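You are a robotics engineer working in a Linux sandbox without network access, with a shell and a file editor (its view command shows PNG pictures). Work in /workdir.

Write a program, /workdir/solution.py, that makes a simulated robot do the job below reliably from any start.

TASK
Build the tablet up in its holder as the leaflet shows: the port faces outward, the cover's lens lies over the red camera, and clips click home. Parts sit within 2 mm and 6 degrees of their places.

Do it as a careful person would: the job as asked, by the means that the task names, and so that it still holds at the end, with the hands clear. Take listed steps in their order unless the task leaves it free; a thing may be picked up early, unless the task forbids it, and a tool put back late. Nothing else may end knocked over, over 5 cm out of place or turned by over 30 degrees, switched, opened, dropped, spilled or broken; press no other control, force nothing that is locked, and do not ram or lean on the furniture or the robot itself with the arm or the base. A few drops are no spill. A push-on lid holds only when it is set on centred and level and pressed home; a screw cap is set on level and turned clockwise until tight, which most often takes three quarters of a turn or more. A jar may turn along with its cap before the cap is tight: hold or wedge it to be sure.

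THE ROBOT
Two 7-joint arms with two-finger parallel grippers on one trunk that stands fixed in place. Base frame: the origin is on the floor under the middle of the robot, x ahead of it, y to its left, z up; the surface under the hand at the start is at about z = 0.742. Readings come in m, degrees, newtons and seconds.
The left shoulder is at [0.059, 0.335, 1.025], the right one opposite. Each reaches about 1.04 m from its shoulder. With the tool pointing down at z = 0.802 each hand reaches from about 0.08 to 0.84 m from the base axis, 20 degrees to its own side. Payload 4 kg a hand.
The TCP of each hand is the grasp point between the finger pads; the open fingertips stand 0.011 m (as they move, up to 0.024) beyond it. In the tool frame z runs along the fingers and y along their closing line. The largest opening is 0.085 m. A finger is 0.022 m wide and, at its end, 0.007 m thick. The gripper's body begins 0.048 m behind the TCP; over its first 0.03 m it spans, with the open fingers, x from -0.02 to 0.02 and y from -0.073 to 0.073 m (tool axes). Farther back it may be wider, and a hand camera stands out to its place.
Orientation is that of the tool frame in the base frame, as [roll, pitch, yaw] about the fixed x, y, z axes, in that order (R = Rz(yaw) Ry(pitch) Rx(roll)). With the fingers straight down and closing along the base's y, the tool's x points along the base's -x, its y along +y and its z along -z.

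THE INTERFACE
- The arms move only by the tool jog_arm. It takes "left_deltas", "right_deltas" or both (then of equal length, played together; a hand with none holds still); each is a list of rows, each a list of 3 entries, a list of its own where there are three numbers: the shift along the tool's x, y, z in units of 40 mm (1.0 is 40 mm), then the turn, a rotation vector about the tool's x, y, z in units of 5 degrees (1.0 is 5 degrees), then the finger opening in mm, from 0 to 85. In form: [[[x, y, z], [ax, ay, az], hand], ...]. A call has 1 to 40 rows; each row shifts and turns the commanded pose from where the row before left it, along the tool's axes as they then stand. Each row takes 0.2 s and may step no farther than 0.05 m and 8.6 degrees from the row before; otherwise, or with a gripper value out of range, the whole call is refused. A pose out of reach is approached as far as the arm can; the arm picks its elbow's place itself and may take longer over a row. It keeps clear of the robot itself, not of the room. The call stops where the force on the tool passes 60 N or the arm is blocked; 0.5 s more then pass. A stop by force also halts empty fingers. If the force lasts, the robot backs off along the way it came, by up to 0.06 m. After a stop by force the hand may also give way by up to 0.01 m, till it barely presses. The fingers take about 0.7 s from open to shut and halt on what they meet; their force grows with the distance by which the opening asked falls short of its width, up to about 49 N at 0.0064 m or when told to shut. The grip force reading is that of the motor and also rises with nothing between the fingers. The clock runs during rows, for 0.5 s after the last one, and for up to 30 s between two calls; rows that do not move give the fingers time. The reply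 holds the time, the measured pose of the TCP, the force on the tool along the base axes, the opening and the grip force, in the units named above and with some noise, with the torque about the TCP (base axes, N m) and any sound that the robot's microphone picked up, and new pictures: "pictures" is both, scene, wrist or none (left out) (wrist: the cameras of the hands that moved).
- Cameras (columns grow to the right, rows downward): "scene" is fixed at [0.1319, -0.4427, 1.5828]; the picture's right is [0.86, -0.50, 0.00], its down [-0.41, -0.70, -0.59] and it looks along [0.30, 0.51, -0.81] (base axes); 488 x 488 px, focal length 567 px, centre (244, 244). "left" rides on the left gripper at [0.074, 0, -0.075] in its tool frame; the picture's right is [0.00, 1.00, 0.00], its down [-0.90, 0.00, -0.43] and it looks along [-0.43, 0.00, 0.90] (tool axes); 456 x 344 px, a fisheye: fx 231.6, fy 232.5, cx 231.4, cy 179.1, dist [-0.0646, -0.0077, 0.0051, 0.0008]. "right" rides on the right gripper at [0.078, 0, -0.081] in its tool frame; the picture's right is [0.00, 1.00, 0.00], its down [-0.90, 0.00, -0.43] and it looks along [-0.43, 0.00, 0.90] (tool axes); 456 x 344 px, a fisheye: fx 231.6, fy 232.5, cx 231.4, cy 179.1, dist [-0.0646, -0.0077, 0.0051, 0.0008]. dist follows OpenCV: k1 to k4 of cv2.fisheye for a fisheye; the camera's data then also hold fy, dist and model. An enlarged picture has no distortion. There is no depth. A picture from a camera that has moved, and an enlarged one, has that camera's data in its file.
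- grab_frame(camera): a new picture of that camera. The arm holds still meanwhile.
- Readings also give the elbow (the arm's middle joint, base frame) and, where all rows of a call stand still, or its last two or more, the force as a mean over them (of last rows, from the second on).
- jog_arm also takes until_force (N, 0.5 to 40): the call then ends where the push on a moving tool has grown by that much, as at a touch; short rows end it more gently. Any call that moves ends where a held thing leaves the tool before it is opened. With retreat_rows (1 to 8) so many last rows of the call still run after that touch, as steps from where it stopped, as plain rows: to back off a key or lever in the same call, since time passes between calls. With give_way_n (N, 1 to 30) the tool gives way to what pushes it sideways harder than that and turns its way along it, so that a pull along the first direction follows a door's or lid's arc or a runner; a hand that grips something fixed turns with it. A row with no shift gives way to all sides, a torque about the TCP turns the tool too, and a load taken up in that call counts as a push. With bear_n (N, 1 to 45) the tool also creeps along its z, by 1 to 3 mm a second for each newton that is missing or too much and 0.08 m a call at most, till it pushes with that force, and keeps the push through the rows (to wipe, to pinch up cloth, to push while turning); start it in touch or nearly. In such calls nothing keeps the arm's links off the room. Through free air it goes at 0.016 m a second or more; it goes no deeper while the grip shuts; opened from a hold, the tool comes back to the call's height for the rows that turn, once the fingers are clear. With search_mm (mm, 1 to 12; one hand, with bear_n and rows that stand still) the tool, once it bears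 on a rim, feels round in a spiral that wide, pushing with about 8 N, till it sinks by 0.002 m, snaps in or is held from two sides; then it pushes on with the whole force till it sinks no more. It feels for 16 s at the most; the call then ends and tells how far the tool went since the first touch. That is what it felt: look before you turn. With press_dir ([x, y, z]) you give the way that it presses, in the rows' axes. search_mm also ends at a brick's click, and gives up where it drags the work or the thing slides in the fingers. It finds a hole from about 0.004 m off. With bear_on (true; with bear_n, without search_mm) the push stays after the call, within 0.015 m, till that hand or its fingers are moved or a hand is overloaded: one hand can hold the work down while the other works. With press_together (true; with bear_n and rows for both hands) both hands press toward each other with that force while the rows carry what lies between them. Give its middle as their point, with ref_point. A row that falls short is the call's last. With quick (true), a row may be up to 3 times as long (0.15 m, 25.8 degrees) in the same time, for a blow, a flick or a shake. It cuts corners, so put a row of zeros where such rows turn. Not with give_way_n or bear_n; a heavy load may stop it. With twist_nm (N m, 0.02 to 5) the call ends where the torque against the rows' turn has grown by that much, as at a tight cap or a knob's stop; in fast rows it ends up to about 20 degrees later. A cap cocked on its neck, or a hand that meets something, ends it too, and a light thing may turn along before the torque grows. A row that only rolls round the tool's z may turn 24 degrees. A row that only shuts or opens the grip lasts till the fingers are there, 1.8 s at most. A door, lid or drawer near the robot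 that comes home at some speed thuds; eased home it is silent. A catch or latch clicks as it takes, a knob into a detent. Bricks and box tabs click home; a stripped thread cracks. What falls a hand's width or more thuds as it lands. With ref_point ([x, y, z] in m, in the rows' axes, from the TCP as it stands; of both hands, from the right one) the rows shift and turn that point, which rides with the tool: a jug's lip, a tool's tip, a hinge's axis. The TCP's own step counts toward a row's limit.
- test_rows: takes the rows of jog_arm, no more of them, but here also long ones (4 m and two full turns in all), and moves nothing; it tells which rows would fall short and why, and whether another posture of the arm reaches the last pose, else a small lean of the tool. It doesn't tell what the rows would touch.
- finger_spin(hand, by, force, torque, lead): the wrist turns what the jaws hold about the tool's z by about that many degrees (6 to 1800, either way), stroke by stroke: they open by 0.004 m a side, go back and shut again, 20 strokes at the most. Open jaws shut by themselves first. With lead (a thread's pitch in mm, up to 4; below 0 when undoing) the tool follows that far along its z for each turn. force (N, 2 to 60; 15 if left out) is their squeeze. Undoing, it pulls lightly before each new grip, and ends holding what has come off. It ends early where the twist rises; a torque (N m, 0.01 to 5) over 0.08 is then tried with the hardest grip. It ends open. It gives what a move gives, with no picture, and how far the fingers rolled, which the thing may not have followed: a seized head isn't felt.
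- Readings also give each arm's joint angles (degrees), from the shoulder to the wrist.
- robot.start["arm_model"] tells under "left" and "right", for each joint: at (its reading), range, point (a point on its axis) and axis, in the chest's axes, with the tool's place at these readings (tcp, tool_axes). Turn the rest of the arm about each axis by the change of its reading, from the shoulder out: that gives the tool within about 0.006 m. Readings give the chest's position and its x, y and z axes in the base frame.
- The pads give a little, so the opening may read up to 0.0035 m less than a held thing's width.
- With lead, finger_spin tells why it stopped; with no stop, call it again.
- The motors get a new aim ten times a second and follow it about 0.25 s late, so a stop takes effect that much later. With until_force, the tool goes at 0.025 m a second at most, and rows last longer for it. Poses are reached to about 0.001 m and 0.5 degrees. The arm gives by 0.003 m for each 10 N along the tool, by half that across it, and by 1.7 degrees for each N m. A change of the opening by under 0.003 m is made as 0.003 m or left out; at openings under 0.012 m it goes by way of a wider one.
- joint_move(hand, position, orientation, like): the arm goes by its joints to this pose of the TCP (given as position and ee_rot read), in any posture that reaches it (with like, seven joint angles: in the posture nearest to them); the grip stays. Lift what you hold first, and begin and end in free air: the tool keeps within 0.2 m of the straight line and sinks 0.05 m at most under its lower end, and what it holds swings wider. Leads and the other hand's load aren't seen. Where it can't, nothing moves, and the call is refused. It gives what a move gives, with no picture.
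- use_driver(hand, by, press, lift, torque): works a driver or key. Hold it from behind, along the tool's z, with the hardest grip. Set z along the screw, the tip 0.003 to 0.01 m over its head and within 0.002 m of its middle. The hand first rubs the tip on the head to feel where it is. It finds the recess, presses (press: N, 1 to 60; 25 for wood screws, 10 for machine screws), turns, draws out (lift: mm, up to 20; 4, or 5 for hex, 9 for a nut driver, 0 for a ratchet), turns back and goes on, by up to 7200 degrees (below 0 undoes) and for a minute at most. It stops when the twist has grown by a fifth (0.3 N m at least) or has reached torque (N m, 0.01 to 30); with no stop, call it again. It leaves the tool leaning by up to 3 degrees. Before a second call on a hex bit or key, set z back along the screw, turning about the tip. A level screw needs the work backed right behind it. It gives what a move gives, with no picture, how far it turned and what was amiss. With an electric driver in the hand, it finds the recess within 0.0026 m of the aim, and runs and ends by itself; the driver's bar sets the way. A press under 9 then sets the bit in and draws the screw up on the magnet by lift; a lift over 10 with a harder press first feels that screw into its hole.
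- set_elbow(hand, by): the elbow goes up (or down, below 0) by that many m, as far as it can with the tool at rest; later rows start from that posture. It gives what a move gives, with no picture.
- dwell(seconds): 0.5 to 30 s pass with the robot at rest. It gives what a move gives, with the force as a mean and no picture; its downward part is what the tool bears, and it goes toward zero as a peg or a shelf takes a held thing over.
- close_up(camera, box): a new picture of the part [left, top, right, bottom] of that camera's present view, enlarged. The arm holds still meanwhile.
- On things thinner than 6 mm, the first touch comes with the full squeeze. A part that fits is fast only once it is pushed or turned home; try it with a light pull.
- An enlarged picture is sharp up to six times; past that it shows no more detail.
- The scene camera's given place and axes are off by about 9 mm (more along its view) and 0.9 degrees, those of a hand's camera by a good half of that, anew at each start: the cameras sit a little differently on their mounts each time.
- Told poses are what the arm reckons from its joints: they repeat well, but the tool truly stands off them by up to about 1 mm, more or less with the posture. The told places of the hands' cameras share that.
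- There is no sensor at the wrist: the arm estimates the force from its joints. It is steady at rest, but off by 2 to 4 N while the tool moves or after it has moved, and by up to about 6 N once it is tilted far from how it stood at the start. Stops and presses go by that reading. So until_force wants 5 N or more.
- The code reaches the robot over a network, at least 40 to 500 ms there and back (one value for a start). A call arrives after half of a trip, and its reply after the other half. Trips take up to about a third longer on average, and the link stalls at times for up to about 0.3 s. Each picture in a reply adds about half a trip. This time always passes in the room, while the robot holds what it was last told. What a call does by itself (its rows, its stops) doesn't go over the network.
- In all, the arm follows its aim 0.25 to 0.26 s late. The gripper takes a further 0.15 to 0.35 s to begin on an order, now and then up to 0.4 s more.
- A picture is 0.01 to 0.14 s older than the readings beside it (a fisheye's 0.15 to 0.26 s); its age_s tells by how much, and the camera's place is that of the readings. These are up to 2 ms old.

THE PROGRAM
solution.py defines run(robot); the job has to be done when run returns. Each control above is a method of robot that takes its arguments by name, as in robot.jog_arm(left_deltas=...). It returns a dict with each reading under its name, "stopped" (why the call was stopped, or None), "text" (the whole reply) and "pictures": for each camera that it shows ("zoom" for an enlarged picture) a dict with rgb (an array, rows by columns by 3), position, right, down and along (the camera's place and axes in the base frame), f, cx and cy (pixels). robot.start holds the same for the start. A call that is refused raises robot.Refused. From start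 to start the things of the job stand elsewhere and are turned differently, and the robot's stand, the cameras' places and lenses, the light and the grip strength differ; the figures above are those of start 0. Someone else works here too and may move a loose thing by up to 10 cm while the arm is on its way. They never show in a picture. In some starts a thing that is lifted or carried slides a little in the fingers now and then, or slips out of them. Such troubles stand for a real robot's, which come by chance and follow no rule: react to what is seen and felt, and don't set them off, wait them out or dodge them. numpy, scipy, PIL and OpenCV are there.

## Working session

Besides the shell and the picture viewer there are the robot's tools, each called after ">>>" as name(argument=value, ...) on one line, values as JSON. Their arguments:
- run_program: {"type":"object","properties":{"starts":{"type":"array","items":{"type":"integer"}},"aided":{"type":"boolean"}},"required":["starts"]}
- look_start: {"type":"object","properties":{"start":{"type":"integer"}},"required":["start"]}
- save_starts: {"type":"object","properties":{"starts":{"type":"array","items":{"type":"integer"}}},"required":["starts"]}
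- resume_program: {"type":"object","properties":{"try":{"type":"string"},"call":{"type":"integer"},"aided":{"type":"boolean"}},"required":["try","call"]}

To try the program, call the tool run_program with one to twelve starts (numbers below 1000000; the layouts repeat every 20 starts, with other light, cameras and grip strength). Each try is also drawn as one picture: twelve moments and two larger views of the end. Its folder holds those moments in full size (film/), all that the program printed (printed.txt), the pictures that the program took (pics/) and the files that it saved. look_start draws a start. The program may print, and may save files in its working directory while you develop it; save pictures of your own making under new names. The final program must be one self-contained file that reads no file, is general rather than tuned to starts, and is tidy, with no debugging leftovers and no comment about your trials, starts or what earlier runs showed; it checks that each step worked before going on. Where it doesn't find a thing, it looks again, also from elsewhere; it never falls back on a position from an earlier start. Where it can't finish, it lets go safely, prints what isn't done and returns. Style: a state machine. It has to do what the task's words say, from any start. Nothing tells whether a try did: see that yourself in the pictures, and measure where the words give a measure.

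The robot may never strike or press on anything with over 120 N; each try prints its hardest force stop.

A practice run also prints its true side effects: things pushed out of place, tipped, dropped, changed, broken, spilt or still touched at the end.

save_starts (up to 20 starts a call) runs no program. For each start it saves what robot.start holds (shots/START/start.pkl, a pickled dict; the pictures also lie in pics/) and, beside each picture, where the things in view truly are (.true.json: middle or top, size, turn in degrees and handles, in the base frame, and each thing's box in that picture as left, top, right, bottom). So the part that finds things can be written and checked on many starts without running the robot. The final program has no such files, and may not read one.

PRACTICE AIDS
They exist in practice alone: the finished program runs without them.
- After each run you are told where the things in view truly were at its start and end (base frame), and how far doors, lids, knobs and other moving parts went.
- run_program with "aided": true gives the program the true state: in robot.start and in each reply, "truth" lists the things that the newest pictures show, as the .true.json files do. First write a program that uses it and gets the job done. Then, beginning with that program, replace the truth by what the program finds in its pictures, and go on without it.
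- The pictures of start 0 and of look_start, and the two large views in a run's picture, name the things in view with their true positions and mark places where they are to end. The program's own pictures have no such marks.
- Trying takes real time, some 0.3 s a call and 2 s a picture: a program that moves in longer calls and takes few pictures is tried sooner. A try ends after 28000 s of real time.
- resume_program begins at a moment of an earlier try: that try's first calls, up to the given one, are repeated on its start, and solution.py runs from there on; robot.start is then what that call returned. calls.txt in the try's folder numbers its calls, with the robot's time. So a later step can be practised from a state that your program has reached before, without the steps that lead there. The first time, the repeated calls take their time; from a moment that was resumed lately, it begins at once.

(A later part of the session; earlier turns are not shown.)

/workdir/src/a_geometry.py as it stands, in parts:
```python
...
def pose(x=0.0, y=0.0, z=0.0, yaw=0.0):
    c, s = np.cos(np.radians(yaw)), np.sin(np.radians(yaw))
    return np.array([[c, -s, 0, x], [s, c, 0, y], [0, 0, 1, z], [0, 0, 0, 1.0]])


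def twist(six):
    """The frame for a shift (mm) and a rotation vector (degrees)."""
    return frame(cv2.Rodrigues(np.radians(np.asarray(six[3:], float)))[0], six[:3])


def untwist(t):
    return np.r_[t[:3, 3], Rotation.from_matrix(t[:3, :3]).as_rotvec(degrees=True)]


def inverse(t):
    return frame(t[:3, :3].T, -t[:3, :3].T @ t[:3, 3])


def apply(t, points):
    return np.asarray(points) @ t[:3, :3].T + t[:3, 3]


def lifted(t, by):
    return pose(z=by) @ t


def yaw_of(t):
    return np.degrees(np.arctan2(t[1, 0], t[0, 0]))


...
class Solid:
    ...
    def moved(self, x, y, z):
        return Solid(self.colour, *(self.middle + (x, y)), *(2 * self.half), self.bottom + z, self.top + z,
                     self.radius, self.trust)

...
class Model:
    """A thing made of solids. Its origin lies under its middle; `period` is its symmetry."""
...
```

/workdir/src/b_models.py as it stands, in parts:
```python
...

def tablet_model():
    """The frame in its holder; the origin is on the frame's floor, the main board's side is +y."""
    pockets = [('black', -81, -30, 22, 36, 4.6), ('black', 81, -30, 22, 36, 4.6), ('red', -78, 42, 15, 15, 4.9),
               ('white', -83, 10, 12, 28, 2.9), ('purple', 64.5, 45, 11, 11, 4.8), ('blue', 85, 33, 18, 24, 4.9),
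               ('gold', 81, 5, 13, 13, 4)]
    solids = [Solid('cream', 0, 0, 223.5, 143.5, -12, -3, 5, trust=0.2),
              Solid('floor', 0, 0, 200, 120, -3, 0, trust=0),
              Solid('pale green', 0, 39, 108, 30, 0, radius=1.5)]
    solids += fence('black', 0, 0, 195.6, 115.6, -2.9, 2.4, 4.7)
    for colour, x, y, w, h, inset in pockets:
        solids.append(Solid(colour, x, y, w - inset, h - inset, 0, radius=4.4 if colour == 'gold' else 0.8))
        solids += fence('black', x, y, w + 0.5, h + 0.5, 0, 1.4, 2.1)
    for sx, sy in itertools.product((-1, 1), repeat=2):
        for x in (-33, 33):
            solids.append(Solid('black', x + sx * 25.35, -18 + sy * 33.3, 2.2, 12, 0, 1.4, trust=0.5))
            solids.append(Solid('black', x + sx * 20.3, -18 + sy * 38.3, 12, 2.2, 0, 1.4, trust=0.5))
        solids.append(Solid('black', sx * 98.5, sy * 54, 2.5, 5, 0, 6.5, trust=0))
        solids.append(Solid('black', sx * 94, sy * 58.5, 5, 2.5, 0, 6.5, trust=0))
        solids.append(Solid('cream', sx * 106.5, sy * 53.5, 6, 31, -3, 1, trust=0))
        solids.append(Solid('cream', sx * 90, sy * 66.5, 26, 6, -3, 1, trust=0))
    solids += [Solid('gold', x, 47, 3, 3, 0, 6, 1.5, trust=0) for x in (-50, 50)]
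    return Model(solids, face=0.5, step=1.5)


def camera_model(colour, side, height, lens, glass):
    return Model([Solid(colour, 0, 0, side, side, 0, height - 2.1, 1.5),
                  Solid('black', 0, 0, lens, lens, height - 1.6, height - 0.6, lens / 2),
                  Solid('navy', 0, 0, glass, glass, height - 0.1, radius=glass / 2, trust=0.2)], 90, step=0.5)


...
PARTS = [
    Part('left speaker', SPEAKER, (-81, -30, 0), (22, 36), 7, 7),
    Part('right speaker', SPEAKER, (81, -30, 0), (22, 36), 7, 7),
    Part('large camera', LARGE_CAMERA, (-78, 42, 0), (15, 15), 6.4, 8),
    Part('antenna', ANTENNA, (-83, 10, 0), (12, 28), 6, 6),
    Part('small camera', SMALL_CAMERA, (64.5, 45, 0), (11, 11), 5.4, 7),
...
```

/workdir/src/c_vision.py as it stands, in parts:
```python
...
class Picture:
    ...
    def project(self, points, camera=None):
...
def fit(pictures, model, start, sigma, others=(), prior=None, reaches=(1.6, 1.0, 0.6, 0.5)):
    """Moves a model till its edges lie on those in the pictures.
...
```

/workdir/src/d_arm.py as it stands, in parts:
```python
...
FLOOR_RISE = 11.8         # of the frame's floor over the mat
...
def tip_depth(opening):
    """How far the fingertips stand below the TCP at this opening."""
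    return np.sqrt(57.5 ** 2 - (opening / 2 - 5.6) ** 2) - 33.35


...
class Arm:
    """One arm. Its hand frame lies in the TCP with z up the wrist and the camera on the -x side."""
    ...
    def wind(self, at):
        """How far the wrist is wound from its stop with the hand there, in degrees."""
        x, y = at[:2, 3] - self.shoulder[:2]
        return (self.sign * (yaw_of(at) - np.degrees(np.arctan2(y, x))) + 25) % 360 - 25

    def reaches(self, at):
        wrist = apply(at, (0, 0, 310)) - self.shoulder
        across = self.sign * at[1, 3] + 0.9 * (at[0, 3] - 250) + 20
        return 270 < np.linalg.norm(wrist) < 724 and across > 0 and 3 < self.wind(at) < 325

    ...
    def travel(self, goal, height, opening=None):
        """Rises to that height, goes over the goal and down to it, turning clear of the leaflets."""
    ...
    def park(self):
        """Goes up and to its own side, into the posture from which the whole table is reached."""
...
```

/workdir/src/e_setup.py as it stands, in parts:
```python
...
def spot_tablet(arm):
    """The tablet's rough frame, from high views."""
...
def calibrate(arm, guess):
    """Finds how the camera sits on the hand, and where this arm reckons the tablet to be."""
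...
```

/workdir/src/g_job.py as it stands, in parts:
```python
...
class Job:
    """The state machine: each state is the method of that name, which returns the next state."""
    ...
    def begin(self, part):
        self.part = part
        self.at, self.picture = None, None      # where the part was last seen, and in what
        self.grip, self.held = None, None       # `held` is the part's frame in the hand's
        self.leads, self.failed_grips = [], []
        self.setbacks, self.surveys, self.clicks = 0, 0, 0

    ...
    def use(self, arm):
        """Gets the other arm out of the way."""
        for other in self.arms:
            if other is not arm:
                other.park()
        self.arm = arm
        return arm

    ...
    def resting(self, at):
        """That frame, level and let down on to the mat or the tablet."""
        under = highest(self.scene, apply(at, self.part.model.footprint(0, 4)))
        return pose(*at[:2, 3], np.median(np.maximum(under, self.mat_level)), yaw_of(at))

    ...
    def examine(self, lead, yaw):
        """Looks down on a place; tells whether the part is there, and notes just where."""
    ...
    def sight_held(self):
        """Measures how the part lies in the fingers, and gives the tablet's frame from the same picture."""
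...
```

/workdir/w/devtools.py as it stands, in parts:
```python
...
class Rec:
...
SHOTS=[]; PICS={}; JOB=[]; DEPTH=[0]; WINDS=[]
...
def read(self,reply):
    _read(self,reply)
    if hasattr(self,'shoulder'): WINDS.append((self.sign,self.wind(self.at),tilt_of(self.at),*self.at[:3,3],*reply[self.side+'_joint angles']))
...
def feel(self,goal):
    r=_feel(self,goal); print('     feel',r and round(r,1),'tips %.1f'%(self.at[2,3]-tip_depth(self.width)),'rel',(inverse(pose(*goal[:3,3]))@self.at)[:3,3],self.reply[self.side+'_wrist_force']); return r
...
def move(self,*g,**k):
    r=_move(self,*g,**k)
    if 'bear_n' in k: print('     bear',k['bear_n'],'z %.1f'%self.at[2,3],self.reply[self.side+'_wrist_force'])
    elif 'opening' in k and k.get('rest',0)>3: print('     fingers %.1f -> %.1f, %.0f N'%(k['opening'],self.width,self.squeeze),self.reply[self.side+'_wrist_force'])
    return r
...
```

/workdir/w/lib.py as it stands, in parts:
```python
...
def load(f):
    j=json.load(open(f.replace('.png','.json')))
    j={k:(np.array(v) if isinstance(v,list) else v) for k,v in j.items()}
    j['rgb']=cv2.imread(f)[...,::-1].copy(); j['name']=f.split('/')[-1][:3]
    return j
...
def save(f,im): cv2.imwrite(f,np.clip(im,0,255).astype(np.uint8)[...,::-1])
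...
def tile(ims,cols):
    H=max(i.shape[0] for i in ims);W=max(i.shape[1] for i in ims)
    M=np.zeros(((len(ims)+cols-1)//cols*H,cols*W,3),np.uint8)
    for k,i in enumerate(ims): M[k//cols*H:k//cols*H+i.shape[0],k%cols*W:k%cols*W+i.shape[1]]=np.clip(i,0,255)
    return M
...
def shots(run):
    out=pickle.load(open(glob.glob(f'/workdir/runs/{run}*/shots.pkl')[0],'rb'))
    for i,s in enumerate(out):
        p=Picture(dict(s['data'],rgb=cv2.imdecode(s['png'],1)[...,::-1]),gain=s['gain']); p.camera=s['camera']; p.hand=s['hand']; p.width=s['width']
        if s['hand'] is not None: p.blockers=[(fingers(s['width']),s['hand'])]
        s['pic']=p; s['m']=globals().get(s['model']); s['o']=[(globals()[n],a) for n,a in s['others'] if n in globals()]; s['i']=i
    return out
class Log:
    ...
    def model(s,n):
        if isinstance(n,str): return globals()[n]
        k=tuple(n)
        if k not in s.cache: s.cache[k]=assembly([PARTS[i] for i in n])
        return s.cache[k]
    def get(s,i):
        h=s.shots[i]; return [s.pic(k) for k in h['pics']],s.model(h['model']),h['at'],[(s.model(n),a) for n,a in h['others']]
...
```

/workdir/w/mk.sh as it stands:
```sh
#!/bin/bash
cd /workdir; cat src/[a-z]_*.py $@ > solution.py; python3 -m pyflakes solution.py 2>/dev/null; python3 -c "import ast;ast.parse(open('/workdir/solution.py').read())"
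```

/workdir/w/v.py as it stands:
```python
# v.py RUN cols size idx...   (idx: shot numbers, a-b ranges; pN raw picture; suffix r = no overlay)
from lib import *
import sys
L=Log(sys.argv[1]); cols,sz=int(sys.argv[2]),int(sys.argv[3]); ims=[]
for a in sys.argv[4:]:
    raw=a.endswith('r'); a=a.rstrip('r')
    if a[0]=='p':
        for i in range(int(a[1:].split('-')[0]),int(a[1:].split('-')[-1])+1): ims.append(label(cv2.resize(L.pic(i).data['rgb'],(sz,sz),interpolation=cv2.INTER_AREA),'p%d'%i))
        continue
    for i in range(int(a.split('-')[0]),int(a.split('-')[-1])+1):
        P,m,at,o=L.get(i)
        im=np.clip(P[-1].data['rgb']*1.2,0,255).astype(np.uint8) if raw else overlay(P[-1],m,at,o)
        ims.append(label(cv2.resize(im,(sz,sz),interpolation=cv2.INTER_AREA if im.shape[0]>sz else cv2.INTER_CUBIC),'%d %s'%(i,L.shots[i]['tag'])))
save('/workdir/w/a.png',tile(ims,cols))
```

```bash
cd /workdir && grep -v "joints allow" runs/015_start3/printed.txt | grep -A400 "FIND port" | grep -E "grip |fingers|feel|SEAT|port board," | cut -c1-170 | head -70; cd w; python3 v.py 017_start3 3 456 53r 54r 57r 54 57 50
```

```text
     grip left hand [415.44  66.95 751.33] yaw 125 rel [ -3.92  -2.28  22.22   7.85 -28.52  -2.  ] w 22.8 room 3.4 bite 2.3 False cost 2.77 expo 0
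port board, pick: the left arm did not get there (out of reach)
     grip left hand [418.68  62.31 764.2 ] yaw 128 rel [ 4.69  1.01 25.3  -2.98  6.47 -0.17] w 23.0 room 3.4 bite 2.3 False cost 2.59 expo 0
     fingers 18.0 -> 23.9, 38 N [-0.3, 2.6, 8.6]
     fingers 26.5 -> 26.8, 0 N [2.0, 0.2, 0.5]
     grip left hand [386.07  14.3  765.28] yaw 129 rel [ 2.58  0.71 26.76 -1.94  7.07 -0.12] w 23.0 room 4.5 bite 1.0 True cost 0.99 expo 0
     fingers 18.0 -> 23.9, 39 N [-0.6, 1.0, 3.0]
SEAT port board [call 505, 980 s, cpu 110]
     fingers 26.5 -> 26.8, 0 N [-0.9, 0.2, 1.0]
port board, check: it lies off its place
     grip left hand [553.26 -41.08 782.  ] yaw 85 rel [  2.79   0.6   26.78  12.01   2.61 179.47] w 23.0 room 2.8 bite 1.0 True cost 0.91 expo 0
     fingers 18.0 -> 22.0, 23 N [0.2, 0.3, -0.4]
SEAT port board [call 524, 1016 s, cpu 113]
     fingers 26.5 -> 25.9, 0 N [0.0, 0.3, 0.3]
port board, check: it lies off its place
     grip left hand [553.1  -43.11 783.22] yaw 89 rel [  2.12   1.32  24.65  21.67   6.32 178.08] w 22.9 room 4.0 bite 2.3 False cost 2.86 expo 0
     fingers 17.9 -> 18.0, 0 N [0.7, 0.1, 2.0]
     fingers 26.4 -> 25.9, 0 N [-0.3, 0.7, 0.6]
port board, pick: the fingers did not close on it
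     grip left hand [553.13 -44.98 779.59] yaw 89 rel [  -0.66    3.24   25.4     2.99  -14.88 -179.2 ] w 22.7 room 0.4 bite 0.8 False cost 4.61 expo 0
     fingers 17.7 -> 22.0, 27 N [0.1, -0.2, 5.2]
     fingers 26.2 -> 25.9, 0 N [1.3, 0.1, 0.3]
     grip left hand [397.74  14.54 766.5 ] yaw 90 rel [  0.     0.    26.05   0.     0.   180.  ] w 23.0 room 2.2 bite 2.3 True cost -0.49 expo 0
     fingers 18.0 -> 23.9, 30 N [0.3, -0.7, 1.0]
SEAT port board [call 579, 1107 s, cpu 119]
port board, seat: it cannot be set in as it is held
     fingers 26.5 -> 26.5, 0 N [0.6, 1.1, 1.0]
     grip left hand [399.19  15.9  767.45] yaw 90 rel [  5.63   0.73  24.78  26.07   3.47 177.74] w 23.0 room 4.5 bite 2.3 False cost 2.36 expo 0
     fingers 18.0 -> 22.9, 28 N [0.0, 1.0, 4.6]
     fingers 26.5 -> 26.5, 0 N [0.4, 0.1, 1.1]
     grip left hand [399.87  14.96 766.56] yaw 90 rel [   0.      0.     26.05   -0.     -0.   -180.  ] w 23.0 room 2.2 bite 2.3 True cost -0.49 expo 0
     fingers 18.0 -> 22.9, 28 N [-0.4, 0.7, 4.9]
SEAT port board [call 608, 1161 s, cpu 122]
     fingers 26.5 -> 26.8, 0 N [0.5, 0.3, 1.9]
port board, check: it lies off its place
     grip right hand [552.3  -49.65 786.02] yaw -88 rel [ -6.44   0.33  27.04  -0.9  -10.6    0.08] w 23.0 room 1.7 bite 0.8 True cost 1.85 expo 0
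     fingers 18.0 -> 8.8, 7 N [0.2, -0.8, 0.2]
     fingers 26.5 -> 26.8, 0 N [0.9, 0.5, -1.5]
port board, pick: the fingers did not close on it
port board, approach: there is no room for the fingers
port board, approach: there is no room for the fingers
Not done: port board, vibration motor, main board, modem, card reader, shield can, left battery, right battery, left bridge, right bridge, cover, pen
```

View /workdir/w/a.png

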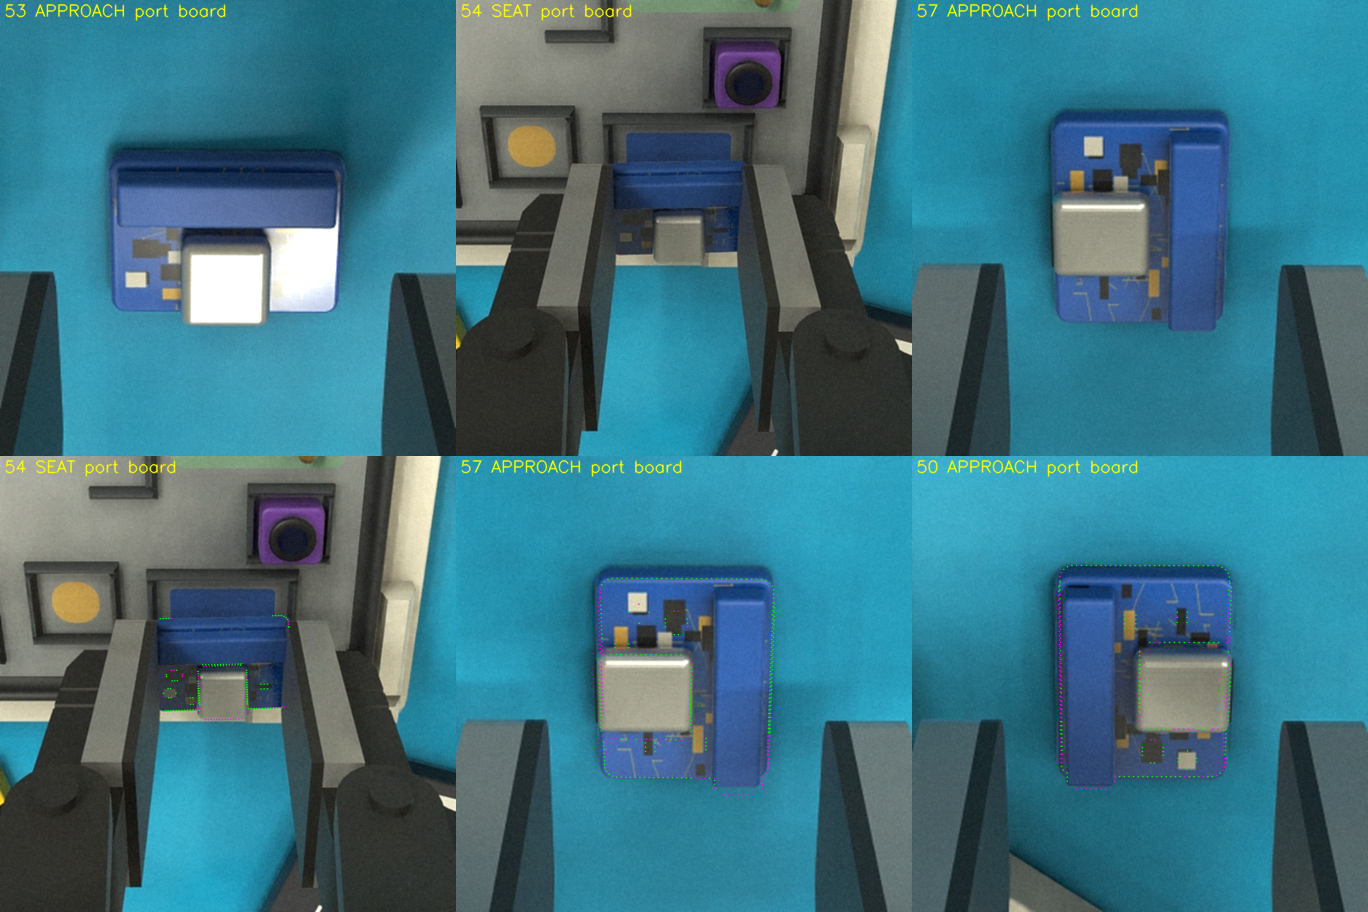

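```bash
cd /workdir && python3 - <<'EOF'
import pickle,numpy as np
s=pickle.load(open('shots/0/start.pkl','rb'))
m=s['arm_model']['left']
for k,v in m.items():
    if isinstance(v,list) and isinstance(v[0],dict):
        for j in v: print(j)
    else: print(k,v)
EOF
cat > w/x7.py <<'EOF'

def run(robot):
    R=Rec(robot); job=Job(R); JOB[:]=[job]; job.state_name='X'
    arm=job.arms[0]; arm.park(); job.use(arm); calibrate(arm,spot_tablet(arm))
    T=arm.tablet
    def probe(name,at,z0,turn=0):
        y=yaw_of(at)+turn
        top=next(p for p in (pose(*at[:2,3],z0+tip_depth(0)+9,y+k) for k in (180,0)) if arm.reaches(p))
        arm.travel(top,830,opening=0)
        h=arm.feel(lifted(top,-18)); print('PROBE',name,round(h-tip_depth(0)-z0,2)); arm.rise(top[2,3]+5)
    for name,x,y,turn in (('floor',33,-20,90),('motor fence',78,5,90),('wall',0,61,0),('battery bars',0,-47,0),('battery bars2',0,15,0),('port fence',78,33,90),('camera fence',-76,42,90),('speaker fence',-70,-30,90),('small cam',66,45,90),('board print',0,39,0),('side wall',104,-10,90),('floor',-33,-20,90)):
        probe(name,T@pose(x,y),T[2,3],turn)
    # port on the mat
    job.begin(PARTS[5]); z=T[2,3]-FLOOR_RISE
    print(job.examine(pose(420,61,z,128),38)); P=job.at
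    probe('mat',P@pose(0,30),z)
    probe('port block',P@pose(-11,0),z,90)
    probe('port plate',P@pose(11,13),z,0)
    probe('port plate2',P@pose(11,-13),z,0)
    probe('port socket',P@pose(8,0),z,90)
    for rise,turn,w in ((0,0,24),(0.5,0,24),(1,0,24),(2,0,24),(2.8,0,22),(3.4,0,22),(0.5,90,18),(1.5,90,18),(2.2,90,17),(2.8,90,17),(3.4,90,17)):
        job.examine(job.resting(job.at),yaw_of(arm.at)); P=job.resting(job.at)
        h=min((P@pose(0,0,rise+tip_depth(w),turn+k) for k in (0,180)),key=lambda p:abs(arm.wind(p)-100))
        arm.travel(lifted(h,15),830,opening=w+6)
        f=arm.feel(lifted(h,-rise-8)); h=lifted(h,f+tip_depth(w)-tip_depth(w+6)+rise-h[2,3]); arm.move(h)
        arm.move(opening=w-5,rest=5); print('GRIP',rise,turn,arm.width)
        job.held=inverse(arm.at)@P; arm.move(lifted(h,8),rest=2,step=4)
        try: job.sight_held()
        except Setback as e: print(e)
        arm.move(h,step=3,rest=1); arm.move(opening=w+6,rest=4); arm.rise(820)
    j=job
    pickle.dump(dict(shots=SHOTS,pics=PICS),open('log.pkl','wb'))
EOF
w/mk.sh w/devtools.py w/x7.py
```

```text
at [-5.95, 27.98, -34.73, 85.29, 16.38, 71.81, 149.21]
range [[-175.0, 175.0], [-126.0, 126.0], [-175.0, 175.0], [2.0, 145.0], [-175.0, 175.0], [-117.0, 117.0], [-175.0, 175.0]]
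point [[0.06, 0.33, -0.1284], [0.0594, 0.3353, 0.0], [0.157, 0.3519, 0.1858], [0.2525, 0.3566, 0.3733], [0.4201, 0.2498, 0.31], [0.5065, 0.1982, 0.2769], [0.5065, 0.1981, 0.1095]]
axis [[0.0, 0.0, -1.0], [-0.1037, 0.9946, 0.0], [0.4667, 0.0486, 0.8831], [0.4152, 0.8696, -0.2673], [0.8166, -0.4857, -0.3119], [0.5114, 0.8593, 0.0006], [0.0007, 0.0004, -1.0]]
slides [False, False, False, False, False, False, False]
tcp [0.5066, 0.1982, -0.0326]
tool_axes [[-1.0, -0.0006, -0.0007], [-0.0006, 1.0, 0.0004], [0.0007, 0.0004, -1.0]]
```

>>> run_program(starts=[3], aided=true)

```text
start 3: the program ran to its end; ended at 471 s after 224 calls; force stops 0; side effects: none; picture: runs/018_start3/film.png
truly, at the start (base frame, m): tablet speaker middle [0.375, -0.083, 0.745], turned -110.0 degrees; tablet speaker middle [0.587, 0.178, 0.745], turned -89.0 degrees; antenna block middle [0.292, 0.172, 0.745], turned 11.0 degrees; vibration motor middle [0.374, -0.149, 0.745], turned -88.0 degrees; charging port board middle [0.42, 0.061, 0.745], turned 128.0 degrees; large camera middle [0.351, 0.001, 0.746], turned 147.0 degrees; small camera middle [0.451, -0.092, 0.745], turned -142.0 degrees; tablet main board middle [0.44, -0.175, 0.751], turned -90.0 degrees; tablet battery middle [0.593, -0.127, 0.745], turned 162.0 degrees; tablet battery middle [0.688, -0.23, 0.743], turned -96.0 degrees; battery bridge middle [0.337, -0.24, 0.744], turned -164.0 degrees; battery bridge middle [0.302, -0.013, 0.744], turned 42.0 degrees; shield can middle [0.392, -0.197, 0.744], turned 147.0 degrees; card reader middle [0.493, -0.095, 0.744], turned 13.0 degrees; modem module middle [0.262, -0.056, 0.742], turned -10.0 degrees; tablet back cover middle [0.444, 0.229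, 0.753], turned 4.0 degrees
truly, at the end (base frame, m): tablet speaker middle [0.375, -0.083, 0.745], turned -110.0 degrees; tablet speaker middle [0.587, 0.178, 0.745], turned -89.0 degrees; antenna block middle [0.292, 0.172, 0.745], turned 11.0 degrees; vibration motor middle [0.374, -0.149, 0.745], turned -88.0 degrees; charging port board middle [0.424, 0.056, 0.745], turned 128.0 degrees; large camera middle [0.351, 0.001, 0.746], turned 147.0 degrees; small camera middle [0.451, -0.092, 0.745], turned -142.0 degrees; tablet main board middle [0.44, -0.175, 0.751], turned -90.0 degrees; tablet battery middle [0.593, -0.127, 0.745], turned 162.0 degrees; tablet battery middle [0.688, -0.23, 0.743], turned -96.0 degrees; battery bridge middle [0.337, -0.24, 0.744], turned -164.0 degrees; battery bridge middle [0.302, -0.013, 0.744], turned 42.0 degrees; shield can middle [0.392, -0.197, 0.744], turned 147.0 degrees; card reader middle [0.493, -0.095, 0.744], turned 13.0 degrees; modem module middle [0.262, -0.056, 0.742], turned -10.0 degrees; tablet back cover middle [0.444, 0.229, 0.753], turned 4.0 degrees
 tips 742.0 rel [ 0.42 -0.05  7.63] [0.3, 0.5, 3.8]
     fingers 13.0 -> 17.6, 29 N [1.7, 0.5, -0.6]
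GRIP 1.5 90 17.6
     #33 fit PORT q=0.56 [421.41  58.16 749.63] yaw 127.8 tilt 0.1 d [-1.11 -0.29  0.03  0.03  0.01 -0.21]
     pinpoint 0.19
     #34 fit_freely PORT q=0.57 [421.42  58.17 749.6 ] yaw 127.8 tilt 0.3 d [ 0.15  0.2   0.    0.09 -0.22 -0.19]
     #35 fit built q=0.50 [520.95  39.82 753.93] yaw -90.0 tilt 0.0 d [-0.    1.01  0.01 -0.   -0.    0.02]
     fingers 24.0 -> 24.5, 0 N [2.4, 0.1, 0.5]
     pinpoint 0.56
     #36 fit_freely PORT q=0.94 [421.58  57.69 742.09] yaw 127.9 tilt 1.4 d [ 0.04  0.06 -0.03  0.17 -1.41  0.05]
     feel 765.9 tips 742.1 rel [ 0.62 -1.09  7.7 ] [1.2, -0.5, 3.3]
     fingers 12.0 -> 17.3, 29 N [0.5, 0.2, -0.5]
GRIP 2.2 90 17.3
     #37 fit PORT q=0.54 [422.03  57.41 750.11] yaw 127.6 tilt 0.3 d [-1.15 -0.31 -0.03  0.32  0.14 -0.36]
     pinpoint 0.17
     #38 fit_freely PORT q=0.54 [422.01  57.39 750.14] yaw 127.6 tilt 0.5 d [ 0.1   0.22  0.    0.5   0.23 -0.37]
     #39 fit built q=0.45 [521.09  39.82 753.93] yaw -90.0 tilt 0.0 d [ 0.    1.15  0.01 -0.   -0.    0.03]
     fingers 23.0 -> 23.2, 0 N [0.9, -0.5, 0.1]
     pinpoint 0.55
     #40 fit_freely PORT q=0.94 [422.05  57.49 742.08] yaw 127.9 tilt 1.6 d [ 0.23  0.08 -0.05  0.5  -1.52 -0.  ]
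     feel 766.1 tips 742.3 rel [ 0.15 -0.29  7.9 ] [0.7, 1.3, 2.7]
     fingers 12.0 -> 16.7, 30 N [1.0, 1.3, -0.6]
GRIP 2.8 90 16.7
     #41 fit PORT q=0.59 [422.98  57.02 749.6 ] yaw 127.8 tilt 0.3 d [-1.3  -0.11  0.07 -0.29 -0.01 -0.09]
     pinpoint 0.18
     #42 fit_freely PORT q=0.60 [423.04  57.04 749.54] yaw 127.9 tilt 0.7 d [-0.07  0.08  0.   -0.71  0.19 -0.05]
     #43 fit built q=0.43 [520.89  39.82 753.93] yaw -90.0 tilt 0.0 d [-0.    0.95  0.   -0.   -0.    0.04]
     fingers 23.0 -> 22.9, 0 N [1.6, 0.9, 0.4]
     pinpoint 0.57
     #44 fit_freely PORT q=0.94 [423.14  56.81 742.1 ] yaw 128.1 tilt 1.2 d [ 0.14 -0.03 -0.03 -0.2  -1.21  0.19]
     feel 765.8 tips 742.0 rel [ 0.56 -0.01  7.6 ] [1.1, 0.5, 3.4]
     fingers 12.0 -> 16.7, 29 N [1.3, -0.9, -0.3]
GRIP 3.4 90 16.7
     #45 fit PORT q=0.57 [423.55  56.11 750.27] yaw 127.9 tilt 0.1 d [-1.26 -0.2   0.03 -0.09 -0.02 -0.24]
     pinpoint 0.18
     #46 fit_freely PORT q=0.58 [423.56  56.12 750.25] yaw 127.9 tilt 0.1 d [-0.01  0.28  0.   -0.09  0.08 -0.23]
     #47 fit built q=0.40 [520.76  39.82 753.92] yaw -89.9 tilt 0.0 d [-0.    0.82  0.   -0.   -0.    0.05]
     fingers 23.0 -> 22.9, 0 N [0.0, -0.8, 0.5]
```

```bash
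cd /workdir && grep -E "PROBE|GRIP|fit PORT" runs/018_start3/printed.txt | cut -c1-170
```

```text
PROBE floor 0.2
PROBE motor fence 2.3
PROBE wall 3.0
PROBE battery bars 2.4
PROBE battery bars2 2.4
PROBE port fence 1.9
PROBE camera fence 2.4
PROBE speaker fence 2.3
PROBE small cam 2.4
PROBE board print 0.0
PROBE side wall 2.9
PROBE floor -0.1
PROBE mat -0.3
PROBE port block 5.4
PROBE port plate 2.7
PROBE port plate2 2.8
PROBE port socket 5.5
GRIP 0 0 23.900000000000002
     #10 fit PORT q=0.71 [420.21  60.65 750.17] yaw 127.9 tilt 0.2 d [ 0.18 -0.26 -0.01 -0.08 -0.19  0.08]
GRIP 0.5 0 23.900000000000002
     #13 fit PORT q=0.68 [421.04  60.37 750.1 ] yaw 128.4 tilt 0.5 d [ 0.08 -0.16  0.06  0.   -0.43  0.37]
GRIP 1 0 23.900000000000002
     #16 fit PORT q=0.68 [421.24  60.69 750.59] yaw 128.2 tilt 0.2 d [-0.11 -0.36  0.   -0.05 -0.12  0.17]
GRIP 2 0 22.9
     #19 fit PORT q=0.67 [421.9   60.63 750.04] yaw 129.2 tilt 0.6 d [ 0.06 -0.65  0.    0.08 -0.57  1.19]
GRIP 2.8 0 22.0
     #22 fit PORT q=0.69 [420.82  60.65 750.04] yaw 128.1 tilt 0.1 d [ 0.1   0.14 -0.04  0.02  0.05 -0.16]
GRIP 3.4 0 16.7
     #25 fit PORT q=0.48 [422.66  59.9  747.14] yaw 127.2 tilt 0.3 d [-1.22 -0.55  0.    0.16  0.33 -1.09]
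GRIP 0.5 90 18.0
     #29 fit PORT q=0.55 [421.78  59.44 749.85] yaw 127.8 tilt 0.1 d [-0.47  0.11  0.05  0.06 -0.08 -0.33]
GRIP 1.5 90 17.6
     #33 fit PORT q=0.56 [421.41  58.16 749.63] yaw 127.8 tilt 0.1 d [-1.11 -0.29  0.03  0.03  0.01 -0.21]
GRIP 2.2 90 17.3
     #37 fit PORT q=0.54 [422.03  57.41 750.11] yaw 127.6 tilt 0.3 d [-1.15 -0.31 -0.03  0.32  0.14 -0.36]
GRIP 2.8 90 16.7
     #41 fit PORT q=0.59 [422.98  57.02 749.6 ] yaw 127.8 tilt 0.3 d [-1.3  -0.11  0.07 -0.29 -0.01 -0.09]
GRIP 3.4 90 16.7
     #45 fit PORT q=0.57 [423.55  56.11 750.27] yaw 127.9 tilt 0.1 d [-1.26 -0.2   0.03 -0.09 -0.02 -0.24]
```

```bash
cd /workdir/w && cat > t6.py <<'EOF'
from lib import *
import inspect
L=Log('017_start3')
src=open('/workdir/src/b_models.py').read()
src=src[src.index('def tablet_model'):src.index('def camera_model')]
def mk(top,wall,gap,wtop=2.4,ww=4.7,iw=195.6,ih=115.6):
    s=src.replace("w + 0.5, h + 0.5, 0, 1.4, 2.1","w + %g, h + %g, 0, %g, %g"%(gap,gap,top,wall)).replace("0, 1.4, trust","0, %g, trust"%top).replace("195.6, 115.6, -2.9, 2.4, 4.7","%g, %g, -2.9, %g, %g"%(iw,ih,wtop,ww))
    g=dict(globals()); exec(s,g); return g['tablet_model']()
ids=[i for i,s in enumerate(L.shots) if not isinstance(s['model'],str)][:16]
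def score(T):
    out=[]
    for i in ids:
        P,m,at,o=L.get(i); parts=[PARTS[k] for k in L.shots[i]['model']]
        M=Model(T.solids + [s.moved(*p.place) for p in parts for s in p.model.solids], face=0.5, step=1.2)
        b,q=fit(P,M,at,(1, 1, 0.1, 0.05, 0.05, 0.2),o); out.append((q,*b[:2,3]))
    out=np.array(out); return out[:,0].mean().round(3),out[:,1:].mean(0),out[:,1:].std(0)
for a in ((1.4,2.1,0.5),(1.9,2.1,0.5),(2.4,2.1,0.5),(2.4,1.8,0.8),(2.4,1.6,1.0),(2.0,1.8,0.8),(2.0,2.0,0.8),(1.4,2.1,0.5,3.0),(1.4,2.1,0.5,3.0,4.2,196,116)):
    print(a,score(mk(*a)))
EOF
python3 t6.py; python3 - <<'EOF'
from lib import *
L=Log('017_start3')
P,m,at,o=L.get(55); p=P[0]
c=p.project(apply(at,(81,5,0))).astype(int); im=p.data['rgb'][c[1]-70:c[1]+70,c[0]-70:c[0]+70]
P2,m,at2,o=L.get(48); p2=P2[0]; print(inverse(at)@p.camera, inverse(at2)@p2.camera)
save('a.png',tile([cv2.resize(im*1.4,(700,700),interpolation=cv2.INTER_CUBIC),cv2.resize(p2.data['rgb']*1.4,(700,700),interpolation=cv2.INTER_CUBIC)],2))
EOF
```

```text
(1.4, 2.1, 0.5) (np.float64(0.779), array([519.91,  40.09]), array([0.3 , 0.22]))
(1.9, 2.1, 0.5) (np.float64(0.762), array([519.86,  40.11]), array([0.34, 0.23]))
(2.4, 2.1, 0.5) (np.float64(0.715), array([519.82,  40.09]), array([0.39, 0.22]))
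(2.4, 1.8, 0.8) (np.float64(0.74), array([519.85,  40.07]), array([0.38, 0.23]))
(2.4, 1.6, 1.0) (np.float64(0.734), array([519.87,  40.05]), array([0.38, 0.27]))
(2.0, 1.8, 0.8) (np.float64(0.78), array([519.88,  40.08]), array([0.38, 0.25]))
(2.0, 2.0, 0.8) (np.float64(0.748), array([519.85,  40.04]), array([0.38, 0.26]))
(1.4, 2.1, 0.5, 3.0) (np.float64(0.758), array([519.92,  40.09]), array([0.29, 0.22]))
(1.4, 2.1, 0.5, 3.0, 4.2, 196, 116) (np.float64(0.76), array([519.92,  40.12]), array([0.35, 0.23]))
[[ -0.     0.9    0.43  12.47]
 [  1.     0.     0.    31.52]
 [  0.     0.43  -0.9  120.28]
 [  0.     0.     0.     1.  ]] [[  0.02  -0.9   -0.43  76.59]
 [ -1.    -0.01  -0.01  45.16]
 [  0.     0.43  -0.9  167.81]
 [  0.     0.     0.     1.  ]]
```

View /workdir/w/a.png

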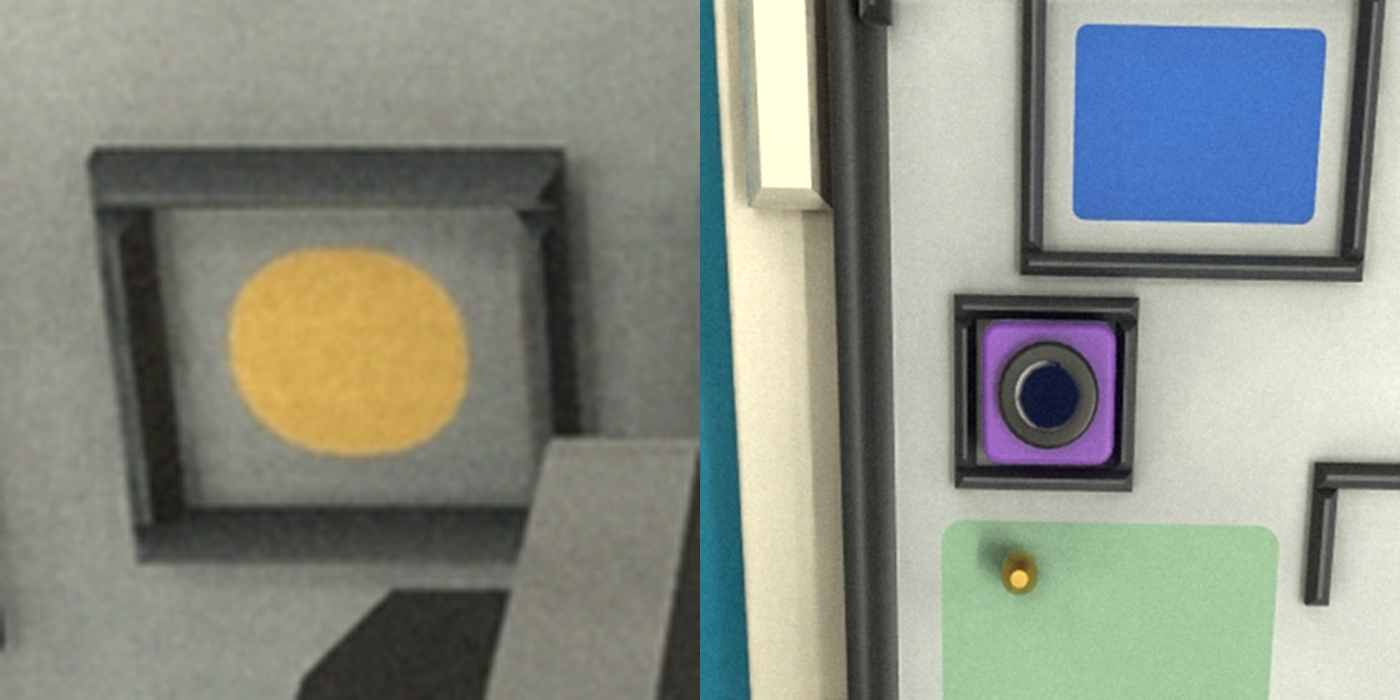

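```bash
cd /workdir && cat > w/x8.py <<'EOF'

def run(robot):
    R=Rec(robot); arm=Arm(R,'left'); rng=np.random.default_rng(0)
    base=pose(450,150,850,20); arm.travel(base,900)
    for k in range(4):
        arm.move(rest=2); print('rest',untwist(inverse(base)@arm.at))
    for k in range(14):
        goal=base@pose(*rng.uniform(-1,1,3)*(3,3,4)) if k<8 else pose(*rng.uniform(-1,1,3)*(80,80,20))@base
        arm.move(goal,rest=1); print('move',untwist(inverse(goal)@arm.at))
        for j in range(3):
            e=untwist(inverse(goal)@arm.at); e[3:]=0
            arm.move(arm.aim@twist(-e),rest=1); print('   corr',untwist(inverse(goal)@arm.at))
        arm.move(opening=30+k%2*20,rest=5); print('   grip',untwist(inverse(goal)@arm.at))
EOF
w/mk.sh w/devtools.py w/x8.py
```

```text
(no output)
```

>>> run_program(starts=[3], aided=true)

```text
start 3: the program ran to its end; ended at 105 s after 75 calls; force stops 0; side effects: none; picture: runs/019_start3/film.png
truly, at the start (base frame, m): tablet speaker middle [0.375, -0.083, 0.745], turned -110.0 degrees; tablet speaker middle [0.587, 0.178, 0.745], turned -89.0 degrees; antenna block middle [0.292, 0.172, 0.745], turned 11.0 degrees; vibration motor middle [0.374, -0.149, 0.745], turned -88.0 degrees; charging port board middle [0.42, 0.061, 0.745], turned 128.0 degrees; large camera middle [0.351, 0.001, 0.746], turned 147.0 degrees; small camera middle [0.451, -0.092, 0.745], turned -142.0 degrees; tablet main board middle [0.44, -0.175, 0.751], turned -90.0 degrees; tablet battery middle [0.593, -0.127, 0.745], turned 162.0 degrees; tablet battery middle [0.688, -0.23, 0.743], turned -96.0 degrees; battery bridge middle [0.337, -0.24, 0.744], turned -164.0 degrees; battery bridge middle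 [0.302, -0.013, 0.744], turned 42.0 degrees; shield can middle [0.392, -0.197, 0.744], turned 147.0 degrees; card reader middle [0.493, -0.095, 0.744], turned 13.0 degrees; modem module middle [0.262, -0.056, 0.742], turned -10.0 degrees; tablet back cover middle [0.444, 0.229, 0.753], turned 4.0 degrees
truly, at the end (base frame, m): tablet speaker middle [0.375, -0.083, 0.745], turned -110.0 degrees; tablet speaker middle [0.587, 0.178, 0.745], turned -89.0 degrees; antenna block middle [0.292, 0.172, 0.745], turned 11.0 degrees; vibration motor middle [0.374, -0.149, 0.745], turned -88.0 degrees; charging port board middle [0.42, 0.061, 0.745], turned 128.0 degrees; large camera middle [0.351, 0.001, 0.746], turned 147.0 degrees; small camera middle [0.451, -0.092, 0.745], turned -142.0 degrees; tablet main board middle [0.44, -0.175, 0.751], turned -90.0 degrees; tablet battery middle [0.593, -0.127, 0.745], turned 162.0 degrees; tablet battery middle [0.688, -0.23, 0.743], turned -96.0 degrees; battery bridge middle [0.337, -0.24, 0.744], turned -164.0 degrees; battery bridge middle [0.302, -0.013, 0.744], turned 42.0 degrees; shield can middle [0.392, -0.197, 0.744], turned 147.0 degrees; card reader middle [0.493, -0.095, 0.744], turned 13.0 degrees; modem module middle [0.262, -0.056, 0.742], turned -10.0 degrees; tablet back cover middle [0.444, 0.229, 0.753], turned 4.0 degrees
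-0.14  0.1  -0.   -0.2 ]
move [-0.16 -0.35 -0.13  0.1  -0.   -0.2 ]
   corr [-0.19 -0.44 -0.33  0.1   0.1  -0.2 ]
   corr [-0.32  0.67 -0.13  0.1  -0.   -0.2 ]
   corr [ 0.7  -0.34 -0.23  0.1   0.1  -0.2 ]
     fingers 50.0 -> 50.0, 0 N [1.3, 1.6, -0.3]
   grip [ 0.7  -0.34 -0.23  0.1   0.1  -0.2 ]
move [-0.28 -0.38 -0.73  0.1  -0.   -0.2 ]
   corr [-0.17 -0.1   0.27  0.1  -0.   -0.2 ]
   corr [ 0.96 -0.19  0.27  0.1   0.1  -0.2 ]
   corr [-0.71 -0.12  0.07  0.1   0.1  -0.2 ]
     fingers 30.0 -> 30.1, 0 N [1.6, 0.2, 0.8]
   grip [-0.5   0.76 -0.03  0.1  -0.   -0.2 ]
move [ 0.49 -0.6  -0.08  0.1  -0.   -0.2 ]
   corr [-0.9   0.55 -0.38  0.1  -0.   -0.2 ]
   corr [ 0.43 -0.78  0.12  0.1  -0.   -0.2 ]
   corr [ 0.27  0.55  0.02  0.1  -0.   -0.2 ]
     fingers 50.0 -> 50.0, 0 N [-0.1, -1.9, 0.6]
   grip [ 0.24  0.45  0.02  0.1  -0.   -0.2 ]
move [ 0.19 -0.16 -0.59  0.1   0.1  -0.2 ]
   corr [ 0.52  0.14  0.61  0.1  -0.   -0.2 ]
   corr [-0.69  0.05 -0.49  0.1  -0.   -0.2 ]
   corr [ 0.3   0.12  0.31  0.1  -0.   -0.2 ]
     fingers 30.0 -> 30.1, 0 N [0.2, -0.7, 0.7]
   grip [ 0.3   0.12  0.31  0.1  -0.   -0.2 ]
move [ 0.14  0.18 -0.82  0.1   0.1  -0.2 ]
   corr [-0.19 -0.13  0.68  0.1  -0.   -0.2 ]
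   corr [-0.19 -0.13 -0.62  0.1  -0.   -0.2 ]
   corr [-0.12  0.06  0.48  0.1  -0.   -0.2 ]
     fingers 50.0 -> 50.0, 0 N [1.0, -0.1, 0.8]
   grip [-0.22  0.09  0.48  0.1  -0.   -0.2 ]
move [ 0.02 -0.67 -0.4   0.1  -0.   -0.2 ]
   corr [ 0.18  0.65 -0.5   0.1  -0.   -0.2 ]
   corr [ 0.25 -0.33  0.9   0.1  -0.   -0.2 ]
   corr [-0.83 -0.37 -0.3   0.1  -0.   -0.2 ]
     fingers 30.0 -> 30.1, 0 N [1.1, 0.3, 1.8]
   grip [-0.8   0.58 -0.4   0.1  -0.   -0.2 ]
move [-0.05  0.28 -0.91  0.1  -0.   -0.2 ]
   corr [ 0.08 -0.83  0.19  0.1  -0.   -0.2 ]
   corr [ 0.04 -0.07  0.49  0.1  -0.   -0.2 ]
   corr [-0.02  0.05 -0.61  0.1  -0.   -0.2 ]
     fingers 50.0 -> 50.0, 0 N [0.9, -1.3, 0.8]
   grip [-0.02  0.05 -0.61  0.1  -0.   -0.2 ]
move [-0.06  0.22 -0.26  0.   -0.   -0.2 ]
   corr [-0.07 -0.1  -0.66  0.1   0.1  -0.2 ]
   corr [ 0.02 -0.13  0.54  0.1  -0.   -0.2 ]
   corr [-0.07 -0.1   0.44  0.1  -0.   -0.2 ]
     fingers 30.0 -> 30.1, 0 N [1.4, -0.5, -0.2]
   grip [ 0.27 -0.33  0.24  0.1  -0.   -0.2 ]
move [-0.42 -0.43 -0.57  0.2  -0.   -0.2 ]
   corr [-0.26 -0.27 -0.27  0.1  -0.   -0.2 ]
   corr [ 1.26  0.98  0.73  0.1  -0.   -0.2 ]
   corr [-0.3  -0.68 -0.17  0.1  -0.   -0.2 ]
     fingers 50.0 -> 50.0, 0 N [2.6, -0.1, 1.9]
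   grip [-0.17 -0.62 -0.17  0.1  -0.   -0.2 ]
```

```bash
cd /workdir && grep -v fingers runs/019_start3/printed.txt
```

```text
rest [-0.01 -0.32 -0.1   0.1   0.1  -0.2 ]
rest [-0.01 -0.32 -0.1   0.1   0.1  -0.2 ]
rest [-0.01 -0.32 -0.1   0.1   0.1  -0.2 ]
rest [-0.01 -0.32 -0.1   0.1   0.1  -0.2 ]
move [ 0.19  0.06  0.47  0.1  -0.   -0.2 ]
   corr [ 0.06 -0.   -0.83  0.1   0.1  -0.2 ]
   corr [-0.04 -0.28  0.37  0.1  -0.   -0.2 ]
   corr [-0.14 -0.25  0.27  0.1   0.1  -0.2 ]
   grip [-0.14 -0.25  0.27  0.1  -0.   -0.2 ]
move [-0.34  0.04 -0.1   0.1  -0.   -0.2 ]
   corr [-0.37 -0.05 -0.3   0.1   0.1  -0.2 ]
   corr [ 1.09  0.16  0.8   0.1  -0.   -0.2 ]
   corr [-0.09 -0.15 -0.6   0.1   0.1  -0.2 ]
   grip [-0.09 -0.15 -0.5   0.1   0.1  -0.2 ]
move [ 0.1   0.37  0.15  0.1   0.1  -0.2 ]
   corr [ 0.07 -0.89  0.25  0.1  -0.   -0.2 ]
   corr [-0.03 -0.   -0.85  0.1   0.1  -0.2 ]
   corr [-0.08  0.44  0.45  0.1   0.1  -0.2 ]
   grip [-0.08  0.44  0.45  0.1  -0.   -0.2 ]
move [-0.7  -0.14 -0.32  0.1   0.1  -0.2 ]
   corr [ 0.38 -0.11  0.08  0.1   0.1  -0.2 ]
   corr [ 0.35 -0.2   0.08  0.1  -0.   -0.2 ]
   corr [ 0.35 -0.2   0.08  0.1  -0.   -0.2 ]
   grip [-0.03 -0.07 -0.12  0.1  -0.   -0.2 ]
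move [-0.3  -0.32 -0.04  0.1  -0.   -0.2 ]
   corr [-0.27 -0.23 -0.24  0.1   0.1  -0.2 ]
   corr [ 0.88 -0.    0.06  0.1   0.1  -0.2 ]
   corr [-0.23 -0.13 -0.14  0.1  -0.   -0.2 ]
   grip [-0.1  -0.07 -0.14  0.1  -0.   -0.2 ]
move [-0.16 -0.35 -0.13  0.1  -0.   -0.2 ]
   corr [-0.19 -0.44 -0.33  0.1   0.1  -0.2 ]
   corr [-0.32  0.67 -0.13  0.1  -0.   -0.2 ]
   corr [ 0.7  -0.34 -0.23  0.1   0.1  -0.2 ]
   grip [ 0.7  -0.34 -0.23  0.1   0.1  -0.2 ]
move [-0.28 -0.38 -0.73  0.1  -0.   -0.2 ]
   corr [-0.17 -0.1   0.27  0.1  -0.   -0.2 ]
   corr [ 0.96 -0.19  0.27  0.1   0.1  -0.2 ]
   corr [-0.71 -0.12  0.07  0.1   0.1  -0.2 ]
   grip [-0.5   0.76 -0.03  0.1  -0.   -0.2 ]
move [ 0.49 -0.6  -0.08  0.1  -0.   -0.2 ]
   corr [-0.9   0.55 -0.38  0.1  -0.   -0.2 ]
   corr [ 0.43 -0.78  0.12  0.1  -0.   -0.2 ]
   corr [ 0.27  0.55  0.02  0.1  -0.   -0.2 ]
   grip [ 0.24  0.45  0.02  0.1  -0.   -0.2 ]
move [ 0.19 -0.16 -0.59  0.1   0.1  -0.2 ]
   corr [ 0.52  0.14  0.61  0.1  -0.   -0.2 ]
   corr [-0.69  0.05 -0.49  0.1  -0.   -0.2 ]
   corr [ 0.3   0.12  0.31  0.1  -0.   -0.2 ]
   grip [ 0.3   0.12  0.31  0.1  -0.   -0.2 ]
move [ 0.14  0.18 -0.82  0.1   0.1  -0.2 ]
   corr [-0.19 -0.13  0.68  0.1  -0.   -0.2 ]
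   corr [-0.19 -0.13 -0.62  0.1  -0.   -0.2 ]
   corr [-0.12  0.06  0.48  0.1  -0.   -0.2 ]
   grip [-0.22  0.09  0.48  0.1  -0.   -0.2 ]
move [ 0.02 -0.67 -0.4   0.1  -0.   -0.2 ]
   corr [ 0.18  0.65 -0.5   0.1  -0.   -0.2 ]
   corr [ 0.25 -0.33  0.9   0.1  -0.   -0.2 ]
   corr [-0.83 -0.37 -0.3   0.1  -0.   -0.2 ]
   grip [-0.8   0.58 -0.4   0.1  -0.   -0.2 ]
move [-0.05  0.28 -0.91  0.1  -0.   -0.2 ]
   corr [ 0.08 -0.83  0.19  0.1  -0.   -0.2 ]
   corr [ 0.04 -0.07  0.49  0.1  -0.   -0.2 ]
   corr [-0.02  0.05 -0.61  0.1  -0.   -0.2 ]
   grip [-0.02  0.05 -0.61  0.1  -0.   -0.2 ]
move [-0.06  0.22 -0.26  0.   -0.   -0.2 ]
   corr [-0.07 -0.1  -0.66  0.1   0.1  -0.2 ]
   corr [ 0.02 -0.13  0.54  0.1  -0.   -0.2 ]
   corr [-0.07 -0.1   0.44  0.1  -0.   -0.2 ]
   grip [ 0.27 -0.33  0.24  0.1  -0.   -0.2 ]
move [-0.42 -0.43 -0.57  0.2  -0.   -0.2 ]
   corr [-0.26 -0.27 -0.27  0.1  -0.   -0.2 ]
   corr [ 1.26  0.98  0.73  0.1  -0.   -0.2 ]
   corr [-0.3  -0.68 -0.17  0.1  -0.   -0.2 ]
   grip [-0.17 -0.62 -0.17  0.1  -0.   -0.2 ]
```

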